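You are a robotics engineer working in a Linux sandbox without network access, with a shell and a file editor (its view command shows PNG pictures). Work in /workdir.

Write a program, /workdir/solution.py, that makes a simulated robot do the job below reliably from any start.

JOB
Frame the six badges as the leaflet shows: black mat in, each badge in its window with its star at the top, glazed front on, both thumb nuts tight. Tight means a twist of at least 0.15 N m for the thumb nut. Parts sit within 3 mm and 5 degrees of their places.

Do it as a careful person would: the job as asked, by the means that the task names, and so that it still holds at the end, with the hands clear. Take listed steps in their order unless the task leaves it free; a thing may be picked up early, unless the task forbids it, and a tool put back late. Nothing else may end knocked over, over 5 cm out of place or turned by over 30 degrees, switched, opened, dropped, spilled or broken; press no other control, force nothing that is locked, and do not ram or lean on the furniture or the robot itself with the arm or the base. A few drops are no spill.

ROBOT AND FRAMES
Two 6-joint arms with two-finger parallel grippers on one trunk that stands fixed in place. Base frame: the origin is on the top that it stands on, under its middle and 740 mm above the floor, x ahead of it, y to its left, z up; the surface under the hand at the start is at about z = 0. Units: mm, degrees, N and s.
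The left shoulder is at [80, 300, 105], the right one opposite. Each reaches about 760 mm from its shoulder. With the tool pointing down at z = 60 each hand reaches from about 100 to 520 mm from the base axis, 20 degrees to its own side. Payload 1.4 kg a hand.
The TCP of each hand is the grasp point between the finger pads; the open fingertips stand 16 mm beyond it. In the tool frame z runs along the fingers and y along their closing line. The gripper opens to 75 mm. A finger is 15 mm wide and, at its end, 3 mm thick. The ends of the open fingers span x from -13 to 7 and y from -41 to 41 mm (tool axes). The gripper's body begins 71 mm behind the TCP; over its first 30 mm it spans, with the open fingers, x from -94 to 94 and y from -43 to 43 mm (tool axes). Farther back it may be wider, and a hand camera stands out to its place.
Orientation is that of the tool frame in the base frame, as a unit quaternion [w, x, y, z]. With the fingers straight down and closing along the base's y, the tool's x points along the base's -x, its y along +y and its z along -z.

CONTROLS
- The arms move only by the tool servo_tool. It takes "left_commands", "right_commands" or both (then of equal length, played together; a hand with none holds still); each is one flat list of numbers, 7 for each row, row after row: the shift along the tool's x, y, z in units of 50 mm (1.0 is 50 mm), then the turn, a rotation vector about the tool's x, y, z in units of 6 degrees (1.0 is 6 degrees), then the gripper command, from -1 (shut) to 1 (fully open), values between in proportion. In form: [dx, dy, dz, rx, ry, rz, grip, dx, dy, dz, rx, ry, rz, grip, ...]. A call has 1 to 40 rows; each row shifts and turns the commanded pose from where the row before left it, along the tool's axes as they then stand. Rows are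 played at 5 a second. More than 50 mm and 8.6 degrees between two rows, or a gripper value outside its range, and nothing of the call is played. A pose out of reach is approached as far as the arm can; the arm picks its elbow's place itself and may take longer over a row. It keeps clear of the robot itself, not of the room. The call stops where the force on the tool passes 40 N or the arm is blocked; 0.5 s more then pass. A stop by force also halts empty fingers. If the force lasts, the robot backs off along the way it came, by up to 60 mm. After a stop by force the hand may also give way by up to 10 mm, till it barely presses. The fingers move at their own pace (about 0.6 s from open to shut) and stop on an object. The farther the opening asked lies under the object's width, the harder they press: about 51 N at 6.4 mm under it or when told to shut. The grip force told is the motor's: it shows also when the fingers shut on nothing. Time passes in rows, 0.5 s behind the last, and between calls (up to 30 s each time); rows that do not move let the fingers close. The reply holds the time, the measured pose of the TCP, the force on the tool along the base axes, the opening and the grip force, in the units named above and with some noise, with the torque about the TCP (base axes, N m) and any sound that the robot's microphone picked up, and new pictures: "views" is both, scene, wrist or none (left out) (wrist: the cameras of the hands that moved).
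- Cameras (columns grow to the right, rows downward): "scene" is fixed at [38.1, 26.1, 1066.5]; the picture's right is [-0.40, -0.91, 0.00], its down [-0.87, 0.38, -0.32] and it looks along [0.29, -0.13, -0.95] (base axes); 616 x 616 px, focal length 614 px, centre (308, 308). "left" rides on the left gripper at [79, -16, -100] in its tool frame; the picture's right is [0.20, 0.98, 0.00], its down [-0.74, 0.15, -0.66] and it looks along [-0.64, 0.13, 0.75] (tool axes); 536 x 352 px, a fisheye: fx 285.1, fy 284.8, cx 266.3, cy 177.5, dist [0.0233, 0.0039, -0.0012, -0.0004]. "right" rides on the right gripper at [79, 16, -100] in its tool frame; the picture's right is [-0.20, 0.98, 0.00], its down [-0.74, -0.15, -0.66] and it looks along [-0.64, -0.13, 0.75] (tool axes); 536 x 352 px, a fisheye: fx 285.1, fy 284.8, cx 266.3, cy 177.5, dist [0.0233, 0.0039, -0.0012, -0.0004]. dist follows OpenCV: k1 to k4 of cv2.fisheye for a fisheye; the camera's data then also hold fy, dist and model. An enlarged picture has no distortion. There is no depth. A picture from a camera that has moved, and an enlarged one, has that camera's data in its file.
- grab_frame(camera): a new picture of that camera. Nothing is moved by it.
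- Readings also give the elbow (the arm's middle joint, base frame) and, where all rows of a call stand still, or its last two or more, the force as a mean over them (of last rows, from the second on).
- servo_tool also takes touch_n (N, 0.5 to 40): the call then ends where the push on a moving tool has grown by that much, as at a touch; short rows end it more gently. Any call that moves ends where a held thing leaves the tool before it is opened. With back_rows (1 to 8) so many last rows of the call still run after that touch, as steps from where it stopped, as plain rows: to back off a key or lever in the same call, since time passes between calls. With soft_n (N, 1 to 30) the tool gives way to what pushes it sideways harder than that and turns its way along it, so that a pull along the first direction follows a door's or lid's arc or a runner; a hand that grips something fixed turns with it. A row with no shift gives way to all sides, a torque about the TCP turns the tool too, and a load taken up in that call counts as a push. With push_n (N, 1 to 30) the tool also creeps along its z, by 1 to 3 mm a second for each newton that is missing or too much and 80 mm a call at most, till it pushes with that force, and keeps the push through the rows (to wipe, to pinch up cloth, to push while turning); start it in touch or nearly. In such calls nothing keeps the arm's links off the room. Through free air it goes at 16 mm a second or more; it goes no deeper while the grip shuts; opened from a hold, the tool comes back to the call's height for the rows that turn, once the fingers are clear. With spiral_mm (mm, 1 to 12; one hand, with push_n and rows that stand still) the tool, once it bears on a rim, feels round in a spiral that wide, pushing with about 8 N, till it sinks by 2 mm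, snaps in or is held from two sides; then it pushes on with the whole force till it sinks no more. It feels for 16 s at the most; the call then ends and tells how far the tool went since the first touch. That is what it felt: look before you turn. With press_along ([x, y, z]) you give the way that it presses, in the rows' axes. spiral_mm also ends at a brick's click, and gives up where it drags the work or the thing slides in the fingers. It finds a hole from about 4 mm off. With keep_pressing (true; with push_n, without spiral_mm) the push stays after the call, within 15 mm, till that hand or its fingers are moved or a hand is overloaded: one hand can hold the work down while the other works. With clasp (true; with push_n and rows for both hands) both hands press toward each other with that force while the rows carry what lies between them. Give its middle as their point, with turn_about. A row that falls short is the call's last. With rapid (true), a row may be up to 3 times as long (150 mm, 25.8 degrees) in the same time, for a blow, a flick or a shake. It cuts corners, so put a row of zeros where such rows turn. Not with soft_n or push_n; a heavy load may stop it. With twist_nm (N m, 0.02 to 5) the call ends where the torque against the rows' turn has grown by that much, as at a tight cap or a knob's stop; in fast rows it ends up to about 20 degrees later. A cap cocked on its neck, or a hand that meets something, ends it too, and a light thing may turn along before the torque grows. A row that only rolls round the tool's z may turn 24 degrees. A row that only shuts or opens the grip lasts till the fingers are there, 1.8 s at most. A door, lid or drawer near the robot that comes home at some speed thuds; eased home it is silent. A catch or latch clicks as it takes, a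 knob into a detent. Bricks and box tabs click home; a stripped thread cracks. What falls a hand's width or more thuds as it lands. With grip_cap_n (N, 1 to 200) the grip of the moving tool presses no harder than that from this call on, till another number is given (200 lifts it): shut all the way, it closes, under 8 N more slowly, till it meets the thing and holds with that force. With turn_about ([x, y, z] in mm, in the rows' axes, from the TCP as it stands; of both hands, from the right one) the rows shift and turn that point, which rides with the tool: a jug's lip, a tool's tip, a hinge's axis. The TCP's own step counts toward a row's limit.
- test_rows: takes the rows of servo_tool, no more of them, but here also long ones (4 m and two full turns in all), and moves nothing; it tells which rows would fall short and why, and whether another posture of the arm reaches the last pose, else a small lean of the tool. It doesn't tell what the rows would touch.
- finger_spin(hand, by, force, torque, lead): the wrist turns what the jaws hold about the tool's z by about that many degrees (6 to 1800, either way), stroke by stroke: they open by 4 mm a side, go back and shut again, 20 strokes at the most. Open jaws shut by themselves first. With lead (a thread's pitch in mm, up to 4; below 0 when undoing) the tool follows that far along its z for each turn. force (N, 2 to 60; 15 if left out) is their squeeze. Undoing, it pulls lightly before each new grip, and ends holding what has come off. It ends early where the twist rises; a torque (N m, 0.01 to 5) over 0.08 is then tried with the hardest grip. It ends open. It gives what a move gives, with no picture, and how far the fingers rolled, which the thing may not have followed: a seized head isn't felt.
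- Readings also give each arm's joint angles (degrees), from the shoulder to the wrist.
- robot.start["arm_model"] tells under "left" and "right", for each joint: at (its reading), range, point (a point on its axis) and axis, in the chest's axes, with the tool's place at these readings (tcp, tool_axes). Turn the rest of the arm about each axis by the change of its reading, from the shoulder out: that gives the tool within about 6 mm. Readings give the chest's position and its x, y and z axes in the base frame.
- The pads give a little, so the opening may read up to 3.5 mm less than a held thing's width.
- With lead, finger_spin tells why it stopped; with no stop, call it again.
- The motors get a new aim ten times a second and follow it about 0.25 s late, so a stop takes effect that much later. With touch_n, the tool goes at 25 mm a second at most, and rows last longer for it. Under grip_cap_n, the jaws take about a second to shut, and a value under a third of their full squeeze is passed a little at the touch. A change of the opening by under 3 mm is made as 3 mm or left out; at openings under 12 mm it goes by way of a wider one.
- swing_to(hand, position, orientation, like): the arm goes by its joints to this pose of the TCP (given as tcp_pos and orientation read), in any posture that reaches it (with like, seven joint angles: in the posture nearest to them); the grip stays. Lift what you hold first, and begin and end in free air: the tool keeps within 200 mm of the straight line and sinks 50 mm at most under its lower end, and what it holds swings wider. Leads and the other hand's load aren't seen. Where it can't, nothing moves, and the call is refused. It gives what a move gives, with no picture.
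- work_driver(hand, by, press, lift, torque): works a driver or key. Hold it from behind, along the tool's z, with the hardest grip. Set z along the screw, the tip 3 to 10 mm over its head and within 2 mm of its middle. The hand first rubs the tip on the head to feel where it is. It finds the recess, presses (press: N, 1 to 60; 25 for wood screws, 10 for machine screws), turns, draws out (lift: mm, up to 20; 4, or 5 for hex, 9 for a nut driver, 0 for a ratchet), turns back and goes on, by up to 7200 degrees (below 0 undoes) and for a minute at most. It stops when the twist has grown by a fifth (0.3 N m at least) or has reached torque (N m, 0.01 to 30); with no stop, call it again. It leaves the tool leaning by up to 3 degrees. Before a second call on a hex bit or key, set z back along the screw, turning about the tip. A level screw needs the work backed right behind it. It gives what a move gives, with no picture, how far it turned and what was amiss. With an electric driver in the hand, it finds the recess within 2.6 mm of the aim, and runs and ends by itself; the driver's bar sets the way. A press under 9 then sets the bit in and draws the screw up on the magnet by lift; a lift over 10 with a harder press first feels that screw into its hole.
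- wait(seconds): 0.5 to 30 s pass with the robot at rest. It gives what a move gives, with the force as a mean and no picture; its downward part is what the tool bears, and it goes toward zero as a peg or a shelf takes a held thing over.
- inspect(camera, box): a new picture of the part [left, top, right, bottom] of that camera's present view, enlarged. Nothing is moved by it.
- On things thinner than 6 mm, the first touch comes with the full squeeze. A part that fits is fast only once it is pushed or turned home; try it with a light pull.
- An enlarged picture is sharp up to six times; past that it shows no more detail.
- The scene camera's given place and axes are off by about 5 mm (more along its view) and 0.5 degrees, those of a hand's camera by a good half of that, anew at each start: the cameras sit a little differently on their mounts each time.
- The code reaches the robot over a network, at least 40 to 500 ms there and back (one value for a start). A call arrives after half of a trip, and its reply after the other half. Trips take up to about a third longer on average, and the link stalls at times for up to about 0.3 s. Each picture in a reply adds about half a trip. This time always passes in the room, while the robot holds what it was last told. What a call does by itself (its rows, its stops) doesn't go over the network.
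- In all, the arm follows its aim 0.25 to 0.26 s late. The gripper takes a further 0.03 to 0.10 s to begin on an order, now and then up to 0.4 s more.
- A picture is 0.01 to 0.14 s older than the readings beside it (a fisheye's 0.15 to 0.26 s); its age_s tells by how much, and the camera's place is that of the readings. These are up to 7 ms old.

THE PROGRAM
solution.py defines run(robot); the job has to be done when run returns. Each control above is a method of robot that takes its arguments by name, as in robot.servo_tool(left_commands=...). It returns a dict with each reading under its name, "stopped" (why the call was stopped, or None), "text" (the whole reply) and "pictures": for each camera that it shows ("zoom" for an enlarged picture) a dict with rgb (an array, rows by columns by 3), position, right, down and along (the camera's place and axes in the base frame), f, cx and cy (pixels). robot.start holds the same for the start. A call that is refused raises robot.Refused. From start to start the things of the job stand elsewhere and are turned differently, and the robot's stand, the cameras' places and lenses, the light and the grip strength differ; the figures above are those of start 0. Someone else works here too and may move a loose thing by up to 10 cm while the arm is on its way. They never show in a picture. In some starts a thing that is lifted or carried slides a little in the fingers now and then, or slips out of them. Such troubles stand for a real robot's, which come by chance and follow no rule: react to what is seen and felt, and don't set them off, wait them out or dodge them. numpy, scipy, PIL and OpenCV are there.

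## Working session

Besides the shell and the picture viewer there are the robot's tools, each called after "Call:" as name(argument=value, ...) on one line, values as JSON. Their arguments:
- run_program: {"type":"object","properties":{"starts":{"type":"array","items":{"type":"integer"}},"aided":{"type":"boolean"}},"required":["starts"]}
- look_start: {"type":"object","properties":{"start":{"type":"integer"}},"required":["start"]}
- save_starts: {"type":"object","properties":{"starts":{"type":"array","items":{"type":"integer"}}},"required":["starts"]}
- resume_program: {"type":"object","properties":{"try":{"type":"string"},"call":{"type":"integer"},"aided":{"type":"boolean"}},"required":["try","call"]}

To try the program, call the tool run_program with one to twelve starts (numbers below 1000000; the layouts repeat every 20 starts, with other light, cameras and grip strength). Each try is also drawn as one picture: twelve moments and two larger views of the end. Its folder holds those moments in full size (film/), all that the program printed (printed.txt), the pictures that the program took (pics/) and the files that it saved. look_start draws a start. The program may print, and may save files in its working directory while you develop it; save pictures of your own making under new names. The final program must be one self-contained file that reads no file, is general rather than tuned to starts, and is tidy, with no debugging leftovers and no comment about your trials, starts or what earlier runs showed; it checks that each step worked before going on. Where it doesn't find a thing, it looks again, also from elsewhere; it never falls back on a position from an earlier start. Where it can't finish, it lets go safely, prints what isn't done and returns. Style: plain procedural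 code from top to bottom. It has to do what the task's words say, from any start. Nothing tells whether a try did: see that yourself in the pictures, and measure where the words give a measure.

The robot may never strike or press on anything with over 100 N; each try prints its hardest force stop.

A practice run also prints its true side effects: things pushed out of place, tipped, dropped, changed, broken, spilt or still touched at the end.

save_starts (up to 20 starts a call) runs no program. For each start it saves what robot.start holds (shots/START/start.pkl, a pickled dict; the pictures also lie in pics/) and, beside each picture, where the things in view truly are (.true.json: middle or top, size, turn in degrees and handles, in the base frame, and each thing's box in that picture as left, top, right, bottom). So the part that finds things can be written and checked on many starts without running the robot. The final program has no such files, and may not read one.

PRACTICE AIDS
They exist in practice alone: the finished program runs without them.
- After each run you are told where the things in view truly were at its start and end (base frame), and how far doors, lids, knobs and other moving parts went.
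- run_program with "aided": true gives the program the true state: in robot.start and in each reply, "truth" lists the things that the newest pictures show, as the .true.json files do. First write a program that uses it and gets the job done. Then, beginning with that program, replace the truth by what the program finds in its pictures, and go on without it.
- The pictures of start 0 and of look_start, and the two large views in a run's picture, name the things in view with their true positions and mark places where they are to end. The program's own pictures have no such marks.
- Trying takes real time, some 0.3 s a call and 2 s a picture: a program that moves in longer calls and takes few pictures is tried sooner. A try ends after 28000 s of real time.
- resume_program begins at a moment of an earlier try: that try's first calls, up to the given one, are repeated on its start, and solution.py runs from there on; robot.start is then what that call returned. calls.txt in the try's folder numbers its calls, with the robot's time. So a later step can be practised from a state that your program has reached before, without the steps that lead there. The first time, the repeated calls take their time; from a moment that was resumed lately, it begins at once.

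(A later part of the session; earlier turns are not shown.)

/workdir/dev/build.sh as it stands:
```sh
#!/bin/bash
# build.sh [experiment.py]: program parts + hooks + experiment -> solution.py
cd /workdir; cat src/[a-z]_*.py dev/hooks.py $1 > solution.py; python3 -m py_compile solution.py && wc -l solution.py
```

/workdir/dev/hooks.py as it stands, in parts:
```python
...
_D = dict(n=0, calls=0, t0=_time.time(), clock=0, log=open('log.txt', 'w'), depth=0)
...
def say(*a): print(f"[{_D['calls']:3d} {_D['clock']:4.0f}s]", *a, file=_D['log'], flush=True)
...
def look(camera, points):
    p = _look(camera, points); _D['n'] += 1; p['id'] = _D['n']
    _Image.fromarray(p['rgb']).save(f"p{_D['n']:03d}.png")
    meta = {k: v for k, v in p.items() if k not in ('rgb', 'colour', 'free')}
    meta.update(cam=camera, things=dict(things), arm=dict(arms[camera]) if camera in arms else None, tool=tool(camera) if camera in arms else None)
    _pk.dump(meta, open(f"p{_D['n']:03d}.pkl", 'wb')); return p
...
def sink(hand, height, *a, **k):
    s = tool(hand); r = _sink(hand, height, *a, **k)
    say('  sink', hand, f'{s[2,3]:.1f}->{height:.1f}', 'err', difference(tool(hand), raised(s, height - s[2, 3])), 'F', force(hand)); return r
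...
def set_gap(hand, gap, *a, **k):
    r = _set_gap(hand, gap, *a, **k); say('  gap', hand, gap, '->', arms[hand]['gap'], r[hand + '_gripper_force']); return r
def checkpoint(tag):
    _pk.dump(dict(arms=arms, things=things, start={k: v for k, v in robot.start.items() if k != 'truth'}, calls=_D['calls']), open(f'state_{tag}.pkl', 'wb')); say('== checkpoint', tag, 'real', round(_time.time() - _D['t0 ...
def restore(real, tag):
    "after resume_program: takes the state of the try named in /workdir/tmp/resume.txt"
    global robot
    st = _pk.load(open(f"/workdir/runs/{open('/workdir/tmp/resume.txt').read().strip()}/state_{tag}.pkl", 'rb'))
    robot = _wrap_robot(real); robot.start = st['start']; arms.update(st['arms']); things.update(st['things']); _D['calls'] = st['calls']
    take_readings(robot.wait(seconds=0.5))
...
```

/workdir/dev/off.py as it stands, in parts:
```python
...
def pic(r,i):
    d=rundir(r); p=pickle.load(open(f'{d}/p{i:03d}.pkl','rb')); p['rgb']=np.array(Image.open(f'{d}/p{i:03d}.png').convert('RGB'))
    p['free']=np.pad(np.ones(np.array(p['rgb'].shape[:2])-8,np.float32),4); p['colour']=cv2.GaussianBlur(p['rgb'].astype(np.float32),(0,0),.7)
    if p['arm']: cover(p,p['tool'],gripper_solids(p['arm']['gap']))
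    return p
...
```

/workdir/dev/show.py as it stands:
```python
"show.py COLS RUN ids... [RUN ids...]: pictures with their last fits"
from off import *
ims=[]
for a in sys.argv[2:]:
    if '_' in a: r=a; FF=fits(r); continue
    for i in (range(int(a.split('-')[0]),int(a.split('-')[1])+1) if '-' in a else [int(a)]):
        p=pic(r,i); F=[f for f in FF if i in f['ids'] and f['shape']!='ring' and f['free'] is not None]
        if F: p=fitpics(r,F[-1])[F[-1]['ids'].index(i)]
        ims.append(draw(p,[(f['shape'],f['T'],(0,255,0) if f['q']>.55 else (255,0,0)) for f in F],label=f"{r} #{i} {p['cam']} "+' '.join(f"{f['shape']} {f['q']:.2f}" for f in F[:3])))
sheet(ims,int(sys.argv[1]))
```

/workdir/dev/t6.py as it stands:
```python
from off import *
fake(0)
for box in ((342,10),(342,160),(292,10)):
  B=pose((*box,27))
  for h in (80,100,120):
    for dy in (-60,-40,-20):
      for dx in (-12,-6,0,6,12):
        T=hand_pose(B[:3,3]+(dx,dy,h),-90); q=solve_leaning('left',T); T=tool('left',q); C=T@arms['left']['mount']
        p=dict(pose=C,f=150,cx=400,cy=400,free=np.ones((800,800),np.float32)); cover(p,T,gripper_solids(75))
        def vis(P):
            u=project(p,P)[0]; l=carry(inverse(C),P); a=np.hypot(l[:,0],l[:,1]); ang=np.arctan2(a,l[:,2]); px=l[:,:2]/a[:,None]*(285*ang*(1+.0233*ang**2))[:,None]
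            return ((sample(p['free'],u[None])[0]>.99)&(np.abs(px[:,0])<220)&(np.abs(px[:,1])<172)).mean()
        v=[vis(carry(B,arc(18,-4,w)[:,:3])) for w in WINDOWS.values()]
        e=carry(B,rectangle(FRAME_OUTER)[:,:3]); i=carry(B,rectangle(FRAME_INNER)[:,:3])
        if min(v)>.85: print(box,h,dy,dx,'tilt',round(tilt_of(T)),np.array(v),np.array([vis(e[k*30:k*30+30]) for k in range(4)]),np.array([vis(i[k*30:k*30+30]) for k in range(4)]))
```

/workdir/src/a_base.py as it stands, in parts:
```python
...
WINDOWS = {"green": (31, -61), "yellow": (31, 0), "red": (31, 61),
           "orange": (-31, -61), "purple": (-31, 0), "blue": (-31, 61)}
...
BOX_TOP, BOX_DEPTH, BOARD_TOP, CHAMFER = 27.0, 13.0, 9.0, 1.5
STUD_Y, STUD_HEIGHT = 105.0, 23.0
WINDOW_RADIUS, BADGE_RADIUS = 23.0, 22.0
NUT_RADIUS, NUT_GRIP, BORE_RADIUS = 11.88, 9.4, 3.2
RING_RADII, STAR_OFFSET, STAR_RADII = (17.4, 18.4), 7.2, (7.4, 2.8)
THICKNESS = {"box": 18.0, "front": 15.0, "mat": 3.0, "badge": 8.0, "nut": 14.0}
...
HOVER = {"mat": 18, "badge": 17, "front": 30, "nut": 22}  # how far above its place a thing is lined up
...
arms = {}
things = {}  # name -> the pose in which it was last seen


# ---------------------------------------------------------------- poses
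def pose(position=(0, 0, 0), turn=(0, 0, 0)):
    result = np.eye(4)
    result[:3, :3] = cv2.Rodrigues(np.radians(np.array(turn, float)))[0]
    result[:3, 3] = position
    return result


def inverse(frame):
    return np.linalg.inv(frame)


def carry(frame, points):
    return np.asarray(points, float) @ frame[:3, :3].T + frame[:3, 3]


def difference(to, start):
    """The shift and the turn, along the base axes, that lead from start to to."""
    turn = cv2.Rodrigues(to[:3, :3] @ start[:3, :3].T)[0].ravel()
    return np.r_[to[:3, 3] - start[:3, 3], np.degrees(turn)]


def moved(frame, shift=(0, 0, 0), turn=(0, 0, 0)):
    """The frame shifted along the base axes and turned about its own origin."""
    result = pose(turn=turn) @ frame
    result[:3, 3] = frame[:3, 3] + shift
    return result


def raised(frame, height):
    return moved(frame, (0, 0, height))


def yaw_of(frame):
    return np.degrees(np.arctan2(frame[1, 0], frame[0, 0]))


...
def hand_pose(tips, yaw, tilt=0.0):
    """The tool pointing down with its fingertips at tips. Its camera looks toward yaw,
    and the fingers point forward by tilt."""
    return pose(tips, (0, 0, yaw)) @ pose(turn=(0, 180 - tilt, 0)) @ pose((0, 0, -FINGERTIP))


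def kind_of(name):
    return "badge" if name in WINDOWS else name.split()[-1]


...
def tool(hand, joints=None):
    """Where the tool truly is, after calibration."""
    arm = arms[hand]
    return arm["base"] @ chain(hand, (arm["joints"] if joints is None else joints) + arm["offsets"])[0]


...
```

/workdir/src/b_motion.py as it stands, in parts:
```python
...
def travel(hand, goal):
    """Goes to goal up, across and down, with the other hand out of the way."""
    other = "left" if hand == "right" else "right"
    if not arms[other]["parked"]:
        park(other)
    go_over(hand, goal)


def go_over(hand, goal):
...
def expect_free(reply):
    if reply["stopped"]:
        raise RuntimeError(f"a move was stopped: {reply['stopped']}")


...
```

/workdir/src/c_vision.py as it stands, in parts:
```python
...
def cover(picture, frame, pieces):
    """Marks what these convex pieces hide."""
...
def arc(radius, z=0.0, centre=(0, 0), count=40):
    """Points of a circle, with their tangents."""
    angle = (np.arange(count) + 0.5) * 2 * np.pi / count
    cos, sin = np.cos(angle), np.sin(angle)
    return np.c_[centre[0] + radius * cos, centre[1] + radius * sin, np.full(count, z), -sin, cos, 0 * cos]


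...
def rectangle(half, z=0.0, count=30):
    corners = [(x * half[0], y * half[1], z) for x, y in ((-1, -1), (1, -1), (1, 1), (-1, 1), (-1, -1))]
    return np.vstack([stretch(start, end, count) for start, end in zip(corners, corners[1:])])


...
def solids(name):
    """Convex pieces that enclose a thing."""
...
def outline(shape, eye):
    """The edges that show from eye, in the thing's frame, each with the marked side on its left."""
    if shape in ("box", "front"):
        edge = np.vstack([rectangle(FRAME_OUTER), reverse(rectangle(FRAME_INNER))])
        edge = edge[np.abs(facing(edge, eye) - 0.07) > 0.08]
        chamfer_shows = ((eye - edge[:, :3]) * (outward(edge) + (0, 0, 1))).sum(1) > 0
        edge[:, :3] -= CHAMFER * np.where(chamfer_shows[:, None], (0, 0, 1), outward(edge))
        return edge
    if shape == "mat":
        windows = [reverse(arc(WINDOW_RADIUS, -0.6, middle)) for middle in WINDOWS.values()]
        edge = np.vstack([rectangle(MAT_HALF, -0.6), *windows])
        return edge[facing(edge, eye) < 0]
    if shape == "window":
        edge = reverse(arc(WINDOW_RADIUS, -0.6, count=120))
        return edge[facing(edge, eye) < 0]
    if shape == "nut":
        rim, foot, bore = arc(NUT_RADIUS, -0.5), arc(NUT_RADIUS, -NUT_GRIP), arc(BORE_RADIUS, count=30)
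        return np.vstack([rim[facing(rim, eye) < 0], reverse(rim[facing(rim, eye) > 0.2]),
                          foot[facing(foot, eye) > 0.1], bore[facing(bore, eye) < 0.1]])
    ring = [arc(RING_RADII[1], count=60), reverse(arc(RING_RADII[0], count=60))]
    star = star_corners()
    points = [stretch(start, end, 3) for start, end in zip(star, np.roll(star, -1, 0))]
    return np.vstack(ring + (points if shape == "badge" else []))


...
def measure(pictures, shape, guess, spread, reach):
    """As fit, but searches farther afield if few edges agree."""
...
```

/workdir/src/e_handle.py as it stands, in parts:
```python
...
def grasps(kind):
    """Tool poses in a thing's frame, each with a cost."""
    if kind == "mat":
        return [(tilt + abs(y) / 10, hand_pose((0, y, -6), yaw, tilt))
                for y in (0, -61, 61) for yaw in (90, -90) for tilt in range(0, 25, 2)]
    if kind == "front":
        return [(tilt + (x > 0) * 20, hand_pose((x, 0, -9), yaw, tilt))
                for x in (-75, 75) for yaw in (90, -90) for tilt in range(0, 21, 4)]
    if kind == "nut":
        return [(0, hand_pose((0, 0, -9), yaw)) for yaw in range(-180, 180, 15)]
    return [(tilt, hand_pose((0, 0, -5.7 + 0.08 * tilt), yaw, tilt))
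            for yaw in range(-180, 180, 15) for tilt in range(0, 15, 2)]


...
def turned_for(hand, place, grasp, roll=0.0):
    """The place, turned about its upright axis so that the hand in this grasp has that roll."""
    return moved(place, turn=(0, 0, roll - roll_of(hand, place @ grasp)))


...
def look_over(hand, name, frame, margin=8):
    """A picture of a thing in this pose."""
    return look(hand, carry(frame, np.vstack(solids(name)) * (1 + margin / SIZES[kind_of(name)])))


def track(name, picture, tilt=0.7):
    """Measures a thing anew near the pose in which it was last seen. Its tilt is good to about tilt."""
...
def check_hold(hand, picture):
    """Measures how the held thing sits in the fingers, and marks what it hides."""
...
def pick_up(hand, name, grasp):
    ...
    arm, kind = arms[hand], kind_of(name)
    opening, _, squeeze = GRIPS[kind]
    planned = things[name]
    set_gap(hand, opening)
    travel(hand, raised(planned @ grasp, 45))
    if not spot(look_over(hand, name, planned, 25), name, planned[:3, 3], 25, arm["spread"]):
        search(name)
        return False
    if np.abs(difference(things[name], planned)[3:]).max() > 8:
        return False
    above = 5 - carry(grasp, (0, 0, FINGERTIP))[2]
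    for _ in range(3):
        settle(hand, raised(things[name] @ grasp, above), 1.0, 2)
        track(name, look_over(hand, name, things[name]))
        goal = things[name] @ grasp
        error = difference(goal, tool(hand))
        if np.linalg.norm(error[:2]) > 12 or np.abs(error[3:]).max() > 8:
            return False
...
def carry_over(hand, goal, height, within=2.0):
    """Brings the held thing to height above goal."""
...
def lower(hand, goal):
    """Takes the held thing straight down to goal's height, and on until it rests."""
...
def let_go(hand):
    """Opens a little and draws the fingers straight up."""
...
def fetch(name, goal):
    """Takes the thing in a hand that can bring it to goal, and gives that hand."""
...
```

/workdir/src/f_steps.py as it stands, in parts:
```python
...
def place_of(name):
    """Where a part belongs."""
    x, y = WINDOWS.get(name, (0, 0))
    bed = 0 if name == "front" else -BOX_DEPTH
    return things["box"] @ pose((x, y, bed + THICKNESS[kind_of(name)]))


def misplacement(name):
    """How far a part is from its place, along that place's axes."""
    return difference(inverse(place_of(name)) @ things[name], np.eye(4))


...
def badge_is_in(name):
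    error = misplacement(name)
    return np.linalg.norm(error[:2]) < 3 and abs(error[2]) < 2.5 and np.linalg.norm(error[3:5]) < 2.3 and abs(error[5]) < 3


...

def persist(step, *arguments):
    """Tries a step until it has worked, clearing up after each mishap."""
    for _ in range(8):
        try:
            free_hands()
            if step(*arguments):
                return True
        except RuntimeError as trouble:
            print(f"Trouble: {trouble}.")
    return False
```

```bash
cd /workdir/dev; sed -i 's/for h in (80,100,120)/for h in (100,130,160)/; s/for dy in (-60,-40,-20)/for dy in (-20,0,20,40,60)/; s/min(v)>.85/min(v)>.8/' t6.py; python3 t6.py | awk 'NR<=60'
```

```text
(342, 10) 100 40 -12 tilt 2 [1. 1. 1. 1. 1. 1.] [0.93 0.67 0.1  0.5 ] [1.   1.   0.5  0.63]
(342, 10) 100 40 -6 tilt 2 [1. 1. 1. 1. 1. 1.] [0.9  0.73 0.07 0.53] [1.   1.   0.43 0.5 ]
(342, 10) 100 40 0 tilt 2 [1. 1. 1. 1. 1. 1.] [0.83 0.83 0.03 0.57] [0.93 1.   0.4  0.53]
(342, 10) 100 60 -12 tilt 0 [1. 1. 1. 1. 1. 1.] [0.97 0.63 0.57 0.47] [1.   1.   1.   0.83]
(342, 10) 100 60 -6 tilt 1 [1. 1. 1. 1. 1. 1.] [0.93 0.7  0.5  0.5 ] [1.   1.   1.   0.43]
(342, 10) 100 60 0 tilt 1 [1. 1. 1. 1. 1. 1.] [0.87 0.8  0.47 0.57] [0.97 1.   1.   0.47]
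(342, 10) 100 60 6 tilt 1 [1.   1.   1.   0.97 0.82 1.  ] [0.83 1.   0.43 0.6 ] [0.93 1.   1.   0.5 ]
(342, 10) 130 60 -12 tilt 6 [1. 1. 1. 1. 1. 1.] [0.9  1.   0.2  0.57] [1.   1.   0.8  0.57]
(342, 10) 130 60 -6 tilt 6 [1. 1. 1. 1. 1. 1.] [0.87 1.   0.17 0.6 ] [0.97 1.   0.77 0.6 ]
(342, 10) 130 60 0 tilt 6 [1.   1.   1.   0.88 1.   1.  ] [0.83 1.   0.13 0.63] [0.9  1.   0.73 0.63]
(342, 10) 160 60 -12 tilt 11 [1.   1.   1.   0.93 1.   0.9 ] [0.8  0.97 0.   0.67] [0.9  1.   0.1  0.67]
(342, 160) 100 40 -12 tilt 0 [1. 1. 1. 1. 1. 1.] [0.97 0.63 0.17 0.47] [1.   1.   0.6  0.77]
(342, 160) 100 40 -6 tilt 0 [1. 1. 1. 1. 1. 1.] [0.9  0.67 0.13 0.5 ] [1.   1.   0.57 0.5 ]
(342, 160) 100 40 0 tilt 0 [1. 1. 1. 1. 1. 1.] [0.87 0.73 0.1  0.53] [0.97 1.   0.5  0.5 ]
(342, 160) 100 40 6 tilt 0 [1.   1.   1.   0.97 1.   1.  ] [0.83 0.83 0.07 0.57] [0.93 1.   0.47 0.57]
(342, 160) 100 60 -12 tilt 0 [1. 1. 1. 1. 1. 1.] [0.97 0.63 0.57 0.47] [1.   1.   1.   0.83]
(342, 160) 100 60 -6 tilt 0 [1. 1. 1. 1. 1. 1.] [0.93 0.7  0.53 0.5 ] [1.  1.  1.  0.5]
(342, 160) 100 60 0 tilt 0 [1. 1. 1. 1. 1. 1.] [0.9  0.73 0.5  0.53] [1.   1.   1.   0.43]
(342, 160) 100 60 6 tilt 0 [1.   1.   1.   1.   0.85 1.  ] [0.87 0.87 0.47 0.57] [0.93 1.   1.   0.5 ]
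(342, 160) 130 40 -12 tilt 1 [1. 1. 1. 1. 1. 1.] [0.97 0.83 0.07 0.5 ] [1.   1.   0.43 0.93]
(342, 160) 130 40 -6 tilt 2 [1. 1. 1. 1. 1. 1.] [0.9  1.   0.   0.53] [1.   1.   0.33 0.6 ]
(342, 160) 130 40 0 tilt 2 [1. 1. 1. 1. 1. 1.] [0.87 1.   0.   0.57] [0.93 1.   0.3  0.57]
(342, 160) 130 40 6 tilt 2 [1.   1.   1.   0.88 1.   1.  ] [0.83 1.   0.   0.6 ] [0.9  1.   0.23 0.6 ]
(342, 160) 130 60 -12 tilt 1 [1. 1. 1. 1. 1. 1.] [0.97 0.8  0.47 0.5 ] [1. 1. 1. 1.]
(342, 160) 130 60 -6 tilt 1 [1. 1. 1. 1. 1. 1.] [0.93 1.   0.4  0.53] [1.  1.  1.  0.6]
(342, 160) 130 60 0 tilt 1 [1. 1. 1. 1. 1. 1.] [0.9  1.   0.37 0.57] [1.   1.   1.   0.53]
(342, 160) 130 60 6 tilt 2 [1.   1.   1.   0.95 1.   1.  ] [0.83 1.   0.3  0.6 ] [0.93 1.   1.   0.57]
(342, 160) 160 60 -12 tilt 8 [1. 1. 1. 1. 1. 1.] [0.83 1.   0.07 0.63] [0.93 1.   0.67 0.67]
(292, 10) 100 40 -12 tilt 0 [1. 1. 1. 1. 1. 1.] [0.97 0.63 0.17 0.47] [1.   1.   0.6  0.77]
(292, 10) 100 40 -6 tilt 0 [1. 1. 1. 1. 1. 1.] [0.9  0.67 0.13 0.5 ] [1.   1.   0.57 0.5 ]
(292, 10) 100 40 0 tilt 0 [1. 1. 1. 1. 1. 1.] [0.87 0.73 0.1  0.53] [0.97 1.   0.5  0.5 ]
(292, 10) 100 40 6 tilt 0 [1.   1.   1.   0.97 1.   1.  ] [0.83 0.83 0.07 0.57] [0.93 1.   0.47 0.57]
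(292, 10) 100 60 -12 tilt 0 [1. 1. 1. 1. 1. 1.] [0.97 0.63 0.57 0.47] [1.   1.   1.   0.83]
(292, 10) 100 60 -6 tilt 0 [1. 1. 1. 1. 1. 1.] [0.93 0.7  0.53 0.5 ] [1.  1.  1.  0.5]
(292, 10) 100 60 0 tilt 0 [1. 1. 1. 1. 1. 1.] [0.9  0.73 0.5  0.53] [1.   1.   1.   0.43]
(292, 10) 100 60 6 tilt 0 [1.   1.   1.   1.   0.85 1.  ] [0.87 0.87 0.47 0.57] [0.93 1.   1.   0.5 ]
(292, 10) 130 60 -12 tilt 4 [1. 1. 1. 1. 1. 1.] [0.93 1.   0.27 0.5 ] [1.   1.   0.97 0.67]
(292, 10) 130 60 -6 tilt 4 [1. 1. 1. 1. 1. 1.] [0.9  1.   0.23 0.57] [1.   1.   0.93 0.57]
(292, 10) 130 60 0 tilt 4 [1. 1. 1. 1. 1. 1.] [0.87 1.   0.2  0.6 ] [0.93 1.   0.9  0.57]
(292, 10) 130 60 6 tilt 4 [1.   1.   1.   0.82 1.   1.  ] [0.8  1.   0.17 0.63] [0.9  1.   0.87 0.63]
(292, 10) 160 60 -12 tilt 10 [1.  1.  1.  1.  1.  0.9] [0.83 0.97 0.   0.63] [0.93 1.   0.13 0.67]
(292, 10) 160 60 -6 tilt 10 [1.   1.   1.   0.85 1.   0.88] [0.8  0.97 0.   0.7 ] [0.9  1.   0.07 0.67]
```

```bash
cd /workdir; python3 - <<'E'
import re
p='src/a_base.py'; s=open(p).read()
s=s.replace('''things = {}  # name -> the pose in which it was last seen
''','''things = {}  # name -> the pose in which it was last seen
seats = {}  # badge -> its measured pose in the box's frame
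''')
open(p,'w').write(s)
p='src/c_vision.py'; s=open(p).read()
s=s.replace('''    ring = [arc(RING_RADII[1]''','''    if shape == "display":
        edge = outline("badge", eye)
        return np.vstack([np.c_[carry(seat, edge[:, :3]), edge[:, 3:] @ seat[:3, :3].T] for seat in seats.values()])
    ring = [arc(RING_RADII[1]''')
open(p,'w').write(s)
p='src/f_steps.py'; s=open(p).read()
s=s.replace('''def persist(''','''def survey():
    """Measures the box and all badges in one picture. Gives the badges that are not in their places."""
    set_gap("left", 75)
    travel("left", hand_pose(carry(things["box"], (-8, 62, 100)), yaw_of(things["box"]) - 90))
    picture = look_over("left", "box", things["box"])
    track("box", picture)
    for name in WINDOWS:
        things[name] = place_of(name)
        track(name, look_over("left", name, things[name]), 1.5)
        seats[name] = inverse(things["box"]) @ things[name]
    return [name for name in WINDOWS if not badge_is_in(name)]


def watch_front(hand):
    """Measures the held front, and the box by the badges that show through the glass."""
    picture = look_over(hand, "box", things["box"])
    check_hold(hand, picture)
    frame, share = measure([picture], "display", things["box"], (4, 4, 3, 1, 1, 2), 5)
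    if share < 0.6:
        raise RuntimeError("the badges do not show through the glass")
    things["box"] = frame
    return misplacement("front")


def persist(''')
open(p,'w').write(s)
E
sed -i 's/things=things, start=/things=things, seats=seats, start=/; s/things.update(st\[.things.\]);/things.update(st["things"]); seats.update(st.get("seats", {}));/; s/meta.update(cam=camera, things=dict(things),/meta.update(cam=camera, things=dict(things), seats=dict(seats),/' dev/hooks.py
cat > dev/x3.py <<'E'
def holes(e): return np.array([e[0]-105*np.radians(e[5]), e[0]+105*np.radians(e[5]), e[1], e[2]+105*np.radians(e[3]), e[2]-105*np.radians(e[3]), e[4]])
def both(hand, tag):
    e = watch_front(hand); o = e*0
    if tag[0] != 'b':
        q = look('right', carry(raised(things['box'], 20), rectangle((105, 135))[:, :3]))
        F, s = measure([q], 'front', things['front'], (8, 8, 5, 2, 2, 2), 8)
        o = difference(inverse(_D['box0']) @ F, pose((0, 0, 15)))
    say('OWN', tag, holes(e), 'OBS', holes(o))
    return e
def run(real):
    restore(real, 'blue')
    say('SURVEY', survey())
    hand = fetch("front", place_of("front"))
    box = things['box']
    set_gap('right', 75)
    go_over('right', hand_pose(box[:3, 3] + (30, -275, 150), 90, 14))
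    arms['right']['parked'] = True
    q = look('right', carry(raised(box, 20), rectangle((105, 135))[:, :3]))
    _D['box0'], s = measure([q], 'box', box, (8, 8, 5, 2, 2, 2), 8)
    carry_over(hand, place_of("front"), HOVER["front"] + 4); both(hand, 'a')
    checkpoint('hover')
    for k, n in enumerate([(0,0),(0,0),(0,0),(0,0),(1,0),(-1,0),(0,1),(0,-1),(0,0),(0,0)]):
        carry_over(hand, place_of("front") @ pose((*n, 0)), 26, 0.6); both(hand, f'b{k}')
        z = (place_of("front") @ inverse(arms[hand]["in hand"]))[2, 3]
        sink(hand, z + 17, 1.5); e = both(hand, f'c{k}')
        sink(hand, z + 28, 2)
E
dev/build.sh dev/x3.py; echo 012_start0 > tmp/resume.txt
```

```text
1219 solution.py
```

Call:
resume_program(try="runs/012_start0", call=231)

```text
start 0: the program ran to its end; ended at 826 s after 119 calls; force stops 0; side effects: frame lid is still touched; picture: runs/016_start0/film.png
truly, at the start (base frame, mm): window mat middle [459.0, -252.0, 21.0], turned -90.0 degrees; glazed front middle [439.0, 268.0, 27.0], turned -90.0 degrees; red souvenir badge middle [275.0, -252.0, 20.0], turned -55.0 degrees; yellow souvenir badge middle [345.0, -322.0, 20.0], turned -140.0 degrees; green souvenir badge middle [275.0, -182.0, 20.0], turned -70.0 degrees; blue souvenir badge middle [345.0, -182.0, 20.0], turned -115.0 degrees; purple souvenir badge middle [275.0, -322.0, 20.0], turned -30.0 degrees; orange souvenir badge middle [345.0, -252.0, 20.0], turned -130.0 degrees; thumb nut middle [292.0, 225.0, 16.0], turned -90.0 degrees; thumb nut middle [292.0, 305.0, 16.0], turned -90.0 degrees; badge frame work board middle [387.0, 10.0, 10.0], turned -90.0 degrees; shadow box middle [342.0, 10.0, 30.0], turned -90.0 degrees; badge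 frame leaflet middle [647.0, 21.0, 133.0], turned -89.0 degrees
truly, at the end (base frame, mm): window mat middle [341.0, 9.0, 17.0], turned -90.0 degrees; glazed front middle [341.0, 7.0, 64.0], turned -90.0 degrees; red souvenir badge middle [372.0, 70.0, 19.0], turned -90.0 degrees; yellow souvenir badge middle [373.0, 9.0, 19.0], turned -89.0 degrees; green souvenir badge middle [373.0, -51.0, 19.0], turned -90.0 degrees; blue souvenir badge middle [310.0, 70.0, 19.0], turned -90.0 degrees; purple souvenir badge middle [311.0, 9.0, 19.0], turned -90.0 degrees; orange souvenir badge middle [311.0, -52.0, 19.0], turned -89.0 degrees; thumb nut middle [292.0, 225.0, 16.0], turned -90.0 degrees; thumb nut middle [292.0, 305.0, 16.0], turned -90.0 degrees; shadow box middle [341.0, 9.0, 30.0], turned -90.0 degrees; badge frame work board middle [387.0, 10.0, 10.0], turned -90.0 degrees; badge frame leaflet middle [647.0, 21.0, 133.0], turned -89.0 degrees
```

```bash
cd /workdir; head -22 runs/016_start0/log.txt | cut -c1-170; grep -E "OWN|XX|!!|settle left|sink" runs/016_start0/log.txt | tail -n +6| cut -c1-170 | grep -v "sink.*->7[789]"; cd dev; python3 show.py 3 016_0 1 2 12 13 15 16
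```

```text
[233  572s]   gap left 75 -> 74.9 0.2
[236  584s]   fit [1] box [346.64  12.5   26.57   0.42   0.14   0.46] d [-0.33 -1.74  0.34  0.36  0.12 -0.15] q 1.00
[237  584s]   fit [2] badge [378.58 -48.55  21.06   0.35   0.26   0.14] d [ 0.47 -0.34  0.02 -0.07  0.12 -0.32] q 1.00
[238  584s]   fit [3] badge [378.16  12.07  21.42   0.37   0.28   0.85] d [ 0.54 -0.71 -0.07 -0.05  0.13  0.39] q 1.00
[239  584s]   fit [4] badge [377.49  73.84  22.03   0.38   0.25   0.2 ] d [ 0.35  0.07  0.09 -0.04  0.11 -0.25] q 1.00
[240  584s]   fit [5] badge [316.49 -48.42  21.21   0.38   0.29   0.8 ] d [ 0.37  0.29  0.02 -0.04  0.14  0.35] q 1.00
[241  584s]   fit [6] badge [316.43  12.87  21.6    0.39   0.28  -0.05] d [ 0.8   0.58 -0.05 -0.03  0.14 -0.51] q 1.00
[242  584s]   fit [7] badge [315.17  74.01  22.09   0.39   0.28   0.3 ] d [ 0.02  0.73 -0.   -0.04  0.14 -0.15] q 1.00
[242  584s]   misplacement green -> [ 0.47 -0.34  0.02 -0.07  0.12 -0.32]
[242  584s]   misplacement yellow -> [ 0.53 -0.72 -0.07 -0.05  0.14  0.39]
[242  584s]   misplacement red -> [ 0.35  0.06  0.09 -0.04  0.11 -0.25]
[242  584s]   misplacement orange -> [ 0.37  0.29  0.01 -0.04  0.15  0.35]
[242  584s]   misplacement purple -> [ 0.81  0.58 -0.05 -0.03  0.13 -0.51]
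[242  584s]   misplacement blue -> [ 0.03  0.73 -0.01 -0.04  0.14 -0.15]
[242  584s] SURVEY []
[242  584s] > search front
[244  597s]   fit [8] front [444.06 272.8   39.39   0.14  -0.31   0.45] d [ 1.42  0.3   5.39  0.15 -0.31 -1.54] q 1.00
[244  597s]   fit [8] front [347.63  62.84  31.84  -0.12  -0.25   0.63] d [ 3.98  3.34 -2.16 -0.11 -0.26 -1.37] q 0.59
[244  597s]   fit [8] front [348.07  63.02  30.22  -0.12  -0.57   0.64] d [ 4.42  3.52 -3.78 -0.11 -0.57 -1.36] q 0.59
[244  597s]   spot 8 front True [444.06 272.8   39.39   0.14  -0.31   0.45]
[244  597s]   choose_grasp front [346.68  12.39  41.57   0.42   0.14   0.46] False -> left [ -75.    0.    7.    0. -180.   90.]
[244  597s] > pick_up left front [ -75.    0.    7.    0. -180.   90.]
[262  642s] OWN a [-2.57 -3.31  4.94 31.2  32.73  0.14] OBS [-3.84 -3.3   3.52 31.09 31.39  0.4 ]
[267  658s]   settle left [274.89   6.7   75.85  -2.16 179.98  90.69] 0.6 6 115 -> [-0.21  0.14 -0.91  0.02 -0.08 -0.05]
[268  658s] OWN b0 [-0.02 -0.01 -0.26 26.74 26.45  0.1 ] OBS [-0.  0. -0.  0.  0.  0.]
[269  661s]   sink left 76.8->67.0 err [-0.1  -0.42  0.6   0.08 -0.08  0.08] F [ 0.3 -0.1  0.7]
[271  661s] OWN c0 [-0.31 -0.06 -0.27 17.6  16.84  0.16] OBS [-2.07 -0.51 -0.97 18.33 16.35  0.42]
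[275  674s]   settle left [275.16   6.67  76.21  -2.37 179.82  90.76] 0.6 6 115 -> [-0.04 -0.47  0.33 -0.13 -0.07  0.01]
[276  674s] OWN b1 [ 0.37  0.1   0.46 26.07 25.78  0.04] OBS [0. 0. 0. 0. 0. 0.]
[277  677s]   sink left 75.9->66.9 err [-0.61 -0.23  0.57 -0.    0.   -0.  ] F [1.2 0.2 0. ]
[279  677s] OWN c1 [-0.27 -0.39 -0.02 17.45 17.3   0.01] OBS [-0.82 -0.26 -0.87 17.03 16.2   0.24]
[286  698s]   settle left [274.89   7.06  76.07  -2.44 179.88  90.78] 0.6 6 115 -> [ 0.09 -0.16 -0.87  0.2   0.08 -0.05]
[287  698s] OWN b2 [-0.53 -0.04  0.83 27.15 27.5  -0.07] OBS [-0.  0.  0.  0.  0. -0.]
[288  701s]   sink left 76.9->66.7 err [-0.    0.18  0.42  0.16 -0.15  0.09] F [0.4 0.3 0.7]
[290  701s] OWN c2 [-0.41  0.11  0.86 17.36 17.46 -0.2 ] OBS [-1.13  0.09 -0.28 17.61 16.7  -0.01]
[297  722s]   settle left [274.95   6.89  75.97  -2.41 179.85  90.77] 0.6 6 115 -> [ 0.36  0.78 -0.94  0.03  0.04 -0.06]
[298  722s] OWN b3 [-0.56 -0.54 -0.29 27.15 27.3  -0.  ] OBS [-0.  0. -0.  0.  0. -0.]
[299  726s]   sink left 76.9->66.7 err [ 0.09  0.29  1.    0.16 -0.15  0.09] F [0.  0.8 0.1]
[301  726s] OWN c3 [-0.48 -0.21 -0.21 18.22 17.74 -0.13] OBS [-0.99 -0.03 -1.38 18.61 16.98  0.1 ]
[306  741s]   settle left [276.     6.9   75.88  -2.64 179.79  90.84] 0.6 6 115 -> [-0.22 -0.48  1.45 -0.3  -0.18  0.01]
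[307  741s] OWN b4 [ 1.29  1.18  0.67 24.89 23.7   0.1 ] OBS [0. 0. 0. 0. 0. 0.]
[308  744s]   sink left 74.4->67.0 err [-0.99 -0.45  1.64  0.16 -0.47  0.09] F [1.  0.3 0.5]
[310  744s] OWN c4 [-0.07  0.43  0.31 19.87 18.16 -0.23] OBS [-0.66  0.78 -1.02 19.89 17.43 -0.08]
[315  759s]   settle left [274.08   7.01  75.94  -2.47 179.73  90.79] 0.6 6 115 -> [ 0.3   0.26  0.2   0.1  -0.    0.04]
[316  759s] OWN b5 [-0.92 -1.73  0.05 25.89 26.04  0.01] OBS [ 0. -0.  0.  0.  0.  0.]
[317  762s]   sink left 75.7->66.8 err [ 0.17  0.79  0.46  0.25 -0.24  0.01] F [ 0.5 -0.8  0.9]
[319  762s] OWN c5 [-0.76 -1.3   0.6  17.67 17.08 -0.26] OBS [-0.96 -0.8  -0.48 18.03 16.62 -0.09]
[321  770s]   settle left [274.99   7.93  76.19  -2.84 179.76  90.9 ] 0.6 6 115 -> [ 0.14  0.33  1.33  0.32 -0.2   0.17]
[322  770s] OWN b6 [ 0.4  -0.28  0.52 23.88 25.35  0.24] OBS [0. 0. 0. 0. 0. 0.]
[323  773s]   sink left 74.9->66.9 err [ 0.11  0.01 -0.81  0.08  0.08  0.16] F [ 0.6 -0.3  0.7]
[325  773s] OWN c6 [-0.24 -0.04  0.89 15.61 16.48  0.23] OBS [-0.58  0.32 -0.17 16.64 16.2   0.49]
[327  780s]   settle left [275.05   5.91  75.74  -2.64 179.81  90.84] 0.6 6 115 -> [-0.05  0.51 -1.35  0.24  0.25  0.01]
[328  780s] OWN b7 [ 0.21  0.13 -1.35 26.81 27.87 -0.11] OBS [ 0.  0. -0.  0.  0. -0.]
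[329  784s]   sink left 77.1->66.9 err [ 0.01  0.67 -0.54  0.16 -0.15  0.17] F [ 0.7 -0.4  0. ]
[331  784s] OWN c7 [-0.18  0.38 -0.46 16.89 16.9  -0.29] OBS [-0.04  1.05 -1.38 17.58 16.48 -0.08]
[337  802s]   settle left [275.02   6.85  75.85  -2.66 179.71  90.85] 0.6 6 115 -> [-0.21 -0.26  1.41 -0.01 -0.03 -0.06]
[338  802s] OWN b8 [ 0.21  0.22  0.3  24.55 24.75 -0.08] OBS [ 0.  0.  0.  0.  0. -0.]
[339  805s]   sink left 74.4->66.9 err [-0.03  0.01  0.43  0.08 -0.08  0.  ] F [ 0.4 -0.1  1.2]
[341  805s] OWN c8 [-0.06 -0.    0.31 17.55 17.96 -0.12] OBS [-0.12  0.55 -1.29 17.16 16.94  0.07]
[345  818s]   settle left [275.21   6.98  75.72  -2.81 179.77  90.9 ] 0.6 6 115 -> [-0.3   0.15  0.12  0.03  0.04 -0.01]
[346  818s] OWN b9 [-0.05  0.13  0.17 25.47 25.34  0.04] OBS [0. 0. 0. 0. 0. 0.]
[347  821s]   sink left 75.6->67.2 err [-0.51 -0.32  0.43 -0.01  0.01  0.16] F [1.1 1.3 0.5]
[349  821s] OWN c9 [-0.06  0.31 -0.2  17.72 17.7  -0.03] OBS [ 0.74  1.34 -1.48 18.36 17.11  0.14]Traceback (most recent call last):
  File "/workdir/dev/show.py", line 9, in <module>
    ims.append(draw(p,[(f['shape'],f['T'],(0,255,0) if f['q']>.55 else (255,0,0)) for f in F],label=f"{r} #{i} {p['cam']} "+' '.join(f"{f['shape']} {f['q']:.2f}" for f in F[:3])))
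               ~~~~^^^^^^^^^^^^^^^^^^^^^^^^^^^^^^^^^^^^^^^^^^^^^^^^^^^^^^^^^^^^^^^^^^^^^^^^^^^^^^^^^^^^^^^^^^^^^^^^^^^^^^^^^^^^^^^^^^^^^^^^^^^^^^^^^^^^^^^^^^^^^^^^^^^^^^^^^^^^^^^
  File "/workdir/dev/off.py", line 32, in draw
    e=outline(shape,carry(inverse(T),p['pose'][:3,3])); u,d=project(p,carry(T,e[:,:3]))
  File "/workdir/src/c_vision.py", line 149, in outline
    return np.vstack([np.c_[carry(seat, edge[:, :3]), edge[:, 3:] @ seat[:3, :3].T] for seat in seats.values()])
           ~~~~~~~~~^^^^^^^^^^^^^^^^^^^^^^^^^^^^^^^^^^^^^^^^^^^^^^^^^^^^^^^^^^^^^^^^^^^^^^^^^^^^^^^^^^^^^^^^^^^^
    return _nx.concatenate(arrs, 0, dtype=dtype, casting=casting)
           ~~~~~~~~~~~~~~~^^^^^^^^^^^^^^^^^^^^^^^^^^^^^^^^^^^^^^^
ValueError: need at least one array to concatenate
```

View /workdir/tmp/a.png

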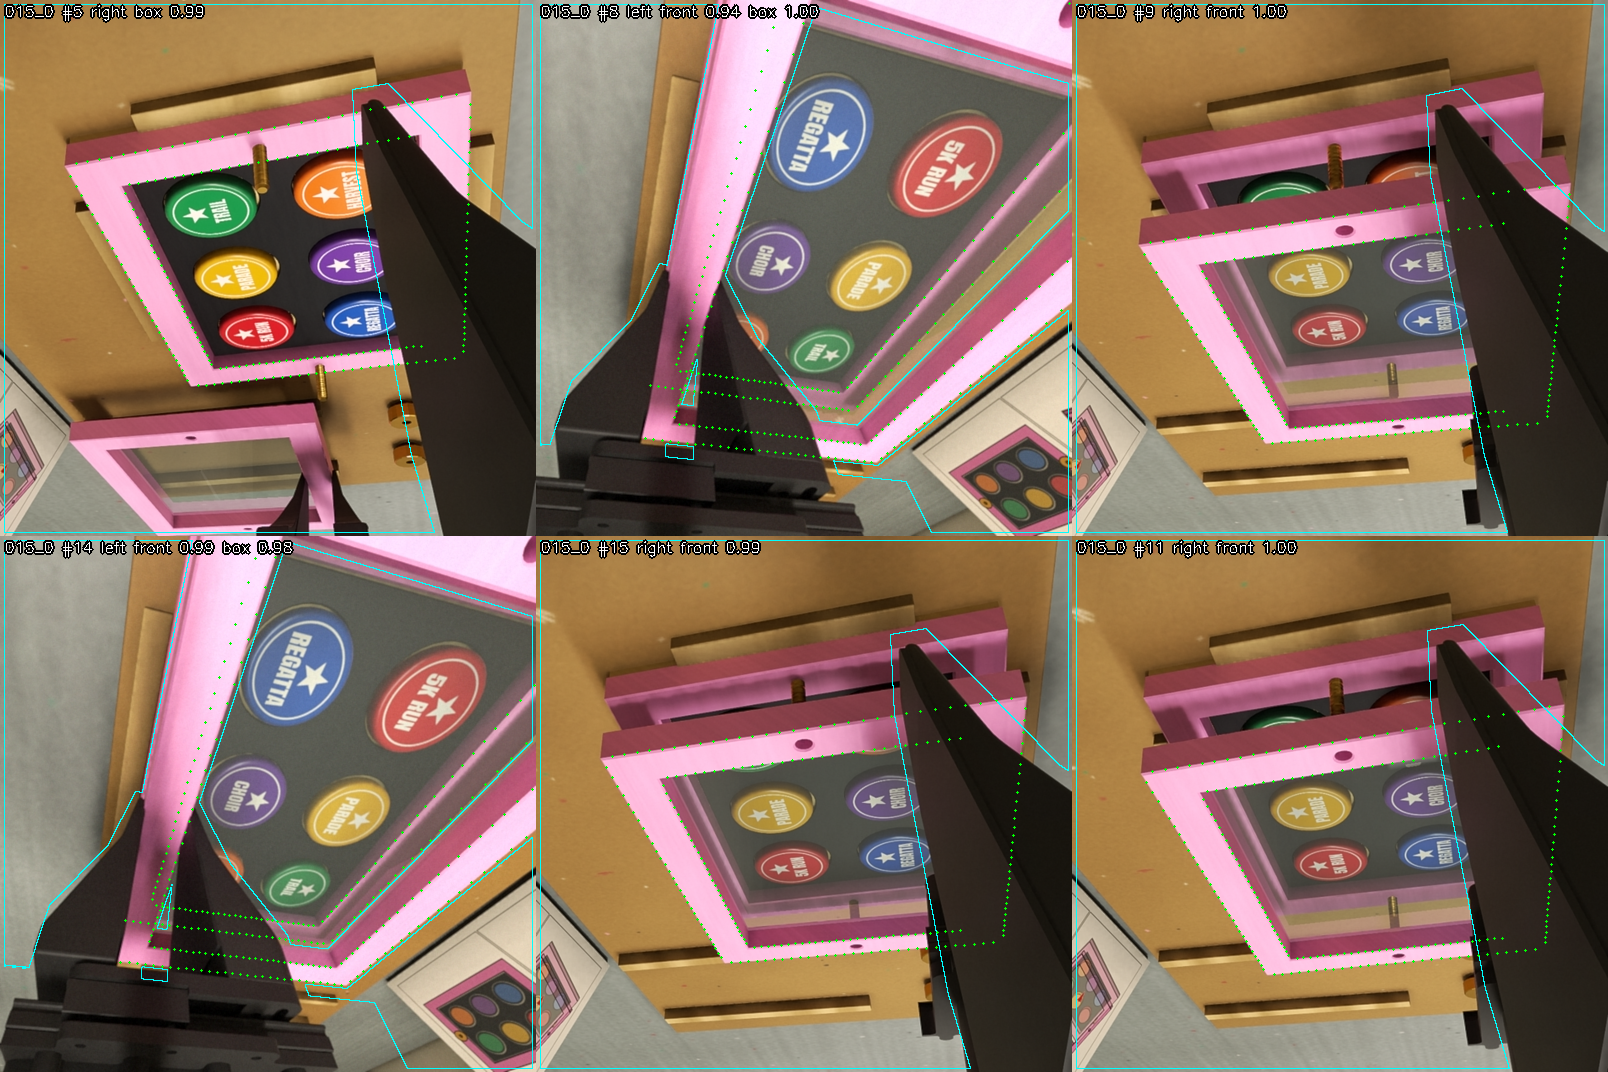

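```bash
cd /workdir; python3 - <<'E'
p='src/f_steps.py'; s=open(p).read()
s=s.replace('''def persist(''','''def front_is_on():
    """Looks from above whether the front lies flush on the box."""
    picture = look_from_above()
    frame, share = measure([picture], "front", place_of("front"), (4, 4, 4, 2, 2, 2), 5)
    if share < 0.65:
        return False
    things["front"] = frame
    track_display(picture)
    error = misplacement("front")
    return np.abs(error[:3]).max() < 2.5 and np.abs(error[3:]).max() < 1.2


def put_front():
    hand = fetch("front", place_of("front"))
    carry_over(hand, place_of("front"), HOVER["front"] + 4)
    watch_front(hand)
    for x, y in ((0, 0), (0, 0), (0, 0), (1, 0), (0, 1), (-1, 0), (0, -1), (0, 0)):
        carry_over(hand, place_of("front") @ pose((x, y, 0)), STUD_HEIGHT + 3.5, 0.6)
        height = tool(hand)[2, 3] - watch_front(hand)[2] + STUD_HEIGHT
        expect_free(sink(hand, height - 7, 1.5))
        error = watch_front(hand)
        if error[2] + STUD_Y * abs(np.radians(error[3])) < STUD_HEIGHT - 2.5:
            lower(hand, place_of("front"))
            let_go(hand)
            return front_is_on()
        expect_free(sink(hand, height + 5))
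    raise RuntimeError("the front does not go onto the studs")


def persist(''')
s=s.replace('''def survey():
    """Measures the box and all badges in one picture. Gives the badges that are not in their places."""
    set_gap("left", 75)
    travel("left", hand_pose(carry(things["box"], (-8, 62, 100)), yaw_of(things["box"]) - 90))
    picture = look_over("left", "box", things["box"])
    track("box", picture)
''','''def look_from_above():
    """A picture of the box in which all six windows show between the fingers."""
    set_gap("left", 75)
    travel("left", hand_pose(carry(things["box"], (-8, 62, 100)), yaw_of(things["box"]) - 90))
    return look_over("left", "box", things["box"])


def survey():
    """Measures all badges against the box. Gives those that are not in their places."""
    track("box", look_from_above())
''')
s=s.replace('''def watch_front(hand):
    """Measures the held front, and the box by the badges that show through the glass."""
    picture = look_over(hand, "box", things["box"])
    check_hold(hand, picture)
    frame, share = measure([picture], "display", things["box"], (4, 4, 3, 1, 1, 2), 5)
    if share < 0.6:
        raise RuntimeError("the badges do not show through the glass")
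    things["box"] = frame
    return''','''def track_display(picture):
    """Measures the box anew by the badges, which still show when the front hides its rails."""
    cover(picture, things["front"], solids("front"))
    frame, share = measure([picture], "display", things["box"], (4, 4, 3, 1, 1, 2), 5)
    if share < 0.6:
        raise RuntimeError("the badges do not show through the glass")
    things["box"] = frame


def watch_front(hand):
    """How far the held front is from its place."""
    picture = look_over(hand, "box", things["box"])
    check_hold(hand, picture)
    track_display(picture)
    return''')
s=s.replace('''    x, y = WINDOWS.get(name, (0, 0))
    bed = 0 if name == "front" else -BOX_DEPTH
''','''    x, y = {**WINDOWS, **STUDS}.get(name, (0, 0))
    bed = {"front": 0, "nut": THICKNESS["front"]}.get(kind_of(name), -BOX_DEPTH)
''')
open(p,'w').write(s)
p='src/a_base.py'; s=open(p).read()
s=s.replace('''STUD_Y, STUD_HEIGHT = 105.0, 23.0
''','''STUD_Y, STUD_HEIGHT = 105.0, 23.0
STUDS = {"left nut": (0, STUD_Y), "right nut": (0, -STUD_Y)}
''')
open(p,'w').write(s)
p='src/e_handle.py'; s=open(p).read()
s=s.replace('''    if np.abs(difference(things[name], planned)[3:]).max() > 8:
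        return False''','''    if kind == "nut":
        things[name] = moved(things[name], turn=(0, 0, yaw_of(planned) - yaw_of(things[name])))
    if np.abs(difference(things[name], planned)[3:]).max() > 8:
        return False''')
open(p,'w').write(s)
p='dev/off.py'; s=open(p).read()
s=s.replace("    if p['arm']: cover","    seats.update(p.get('seats',{}))\n    if p['arm']: cover")
open(p,'w').write(s)
E
cat > dev/x3.py <<'E'
def run(real):
    restore(real, 'blue')
    say('SURVEY', survey())
    say('FRONT', persist(put_front)); checkpoint('front')
    name = 'left nut'
    hand = fetch("nut", place_of(name)); arm = arms[hand]
    for roll, h in ((100, 30), (100, 22), (30, 22), (-40, 22), (100, 14)):
        goal = turned_for(hand, place_of(name), inverse(arm['in hand']), roll)
        travel(hand, raised(goal, h + 8) @ inverse(arm['in hand']))
        carry_over(hand, goal, h)
        p = look_over(hand, 'nut', raised(goal, 8), 22); check_hold(hand, p)
        p = look(hand, carry(things['box'], rectangle((90, 120))[:, :3])); check_hold(hand, p)
        measure([p], 'front', place_of('front'), (4, 4, 3, 1, 1, 2), 5)
        try: track_display(p)
        except RuntimeError: pass
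    checkpoint('nut')
E
dev/build.sh dev/x3.py
```

```text
1251 solution.py
```

Call:
resume_program(try="runs/012_start0", call=231)

```text
start 0: the program ran to its end; ended at 746 s after 77 calls; force stops 0; side effects: frame nut2 is still touched; picture: runs/017_start0/film.png
truly, at the start (base frame, mm): window mat middle [459.0, -252.0, 21.0], turned -90.0 degrees; glazed front middle [439.0, 268.0, 27.0], turned -90.0 degrees; red souvenir badge middle [275.0, -252.0, 20.0], turned -55.0 degrees; yellow souvenir badge middle [345.0, -322.0, 20.0], turned -140.0 degrees; green souvenir badge middle [275.0, -182.0, 20.0], turned -70.0 degrees; blue souvenir badge middle [345.0, -182.0, 20.0], turned -115.0 degrees; purple souvenir badge middle [275.0, -322.0, 20.0], turned -30.0 degrees; orange souvenir badge middle [345.0, -252.0, 20.0], turned -130.0 degrees; thumb nut middle [292.0, 225.0, 16.0], turned -90.0 degrees; thumb nut middle [292.0, 305.0, 16.0], turned -90.0 degrees; badge frame work board middle [387.0, 10.0, 10.0], turned -90.0 degrees; shadow box middle [342.0, 10.0, 30.0], turned -90.0 degrees; badge frame leaflet middle [647.0, 21.0, 133.0], turned -89.0 degrees
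truly, at the end (base frame, mm): window mat middle [341.0, 9.0, 17.0], turned -90.0 degrees; glazed front middle [341.0, 9.0, 35.0], turned -90.0 degrees; red souvenir badge middle [372.0, 70.0, 19.0], turned -90.0 degrees; yellow souvenir badge middle [373.0, 9.0, 19.0], turned -89.0 degrees; green souvenir badge middle [373.0, -52.0, 19.0], turned -90.0 degrees; blue souvenir badge middle [310.0, 70.0, 19.0], turned -90.0 degrees; purple souvenir badge middle [311.0, 9.0, 19.0], turned -90.0 degrees; orange souvenir badge middle [311.0, -52.0, 19.0], turned -89.0 degrees; thumb nut middle [292.0, 225.0, 16.0], turned -90.0 degrees; thumb nut middle [340.0, 115.0, 62.0], turned -29.0 degrees; shadow box middle [341.0, 9.0, 30.0], turned -90.0 degrees; badge frame work board middle [387.0, 10.0, 10.0], turned -90.0 degrees; badge frame leaflet middle [647.0, 21.0, 133.0], turned -89.0 degrees
```

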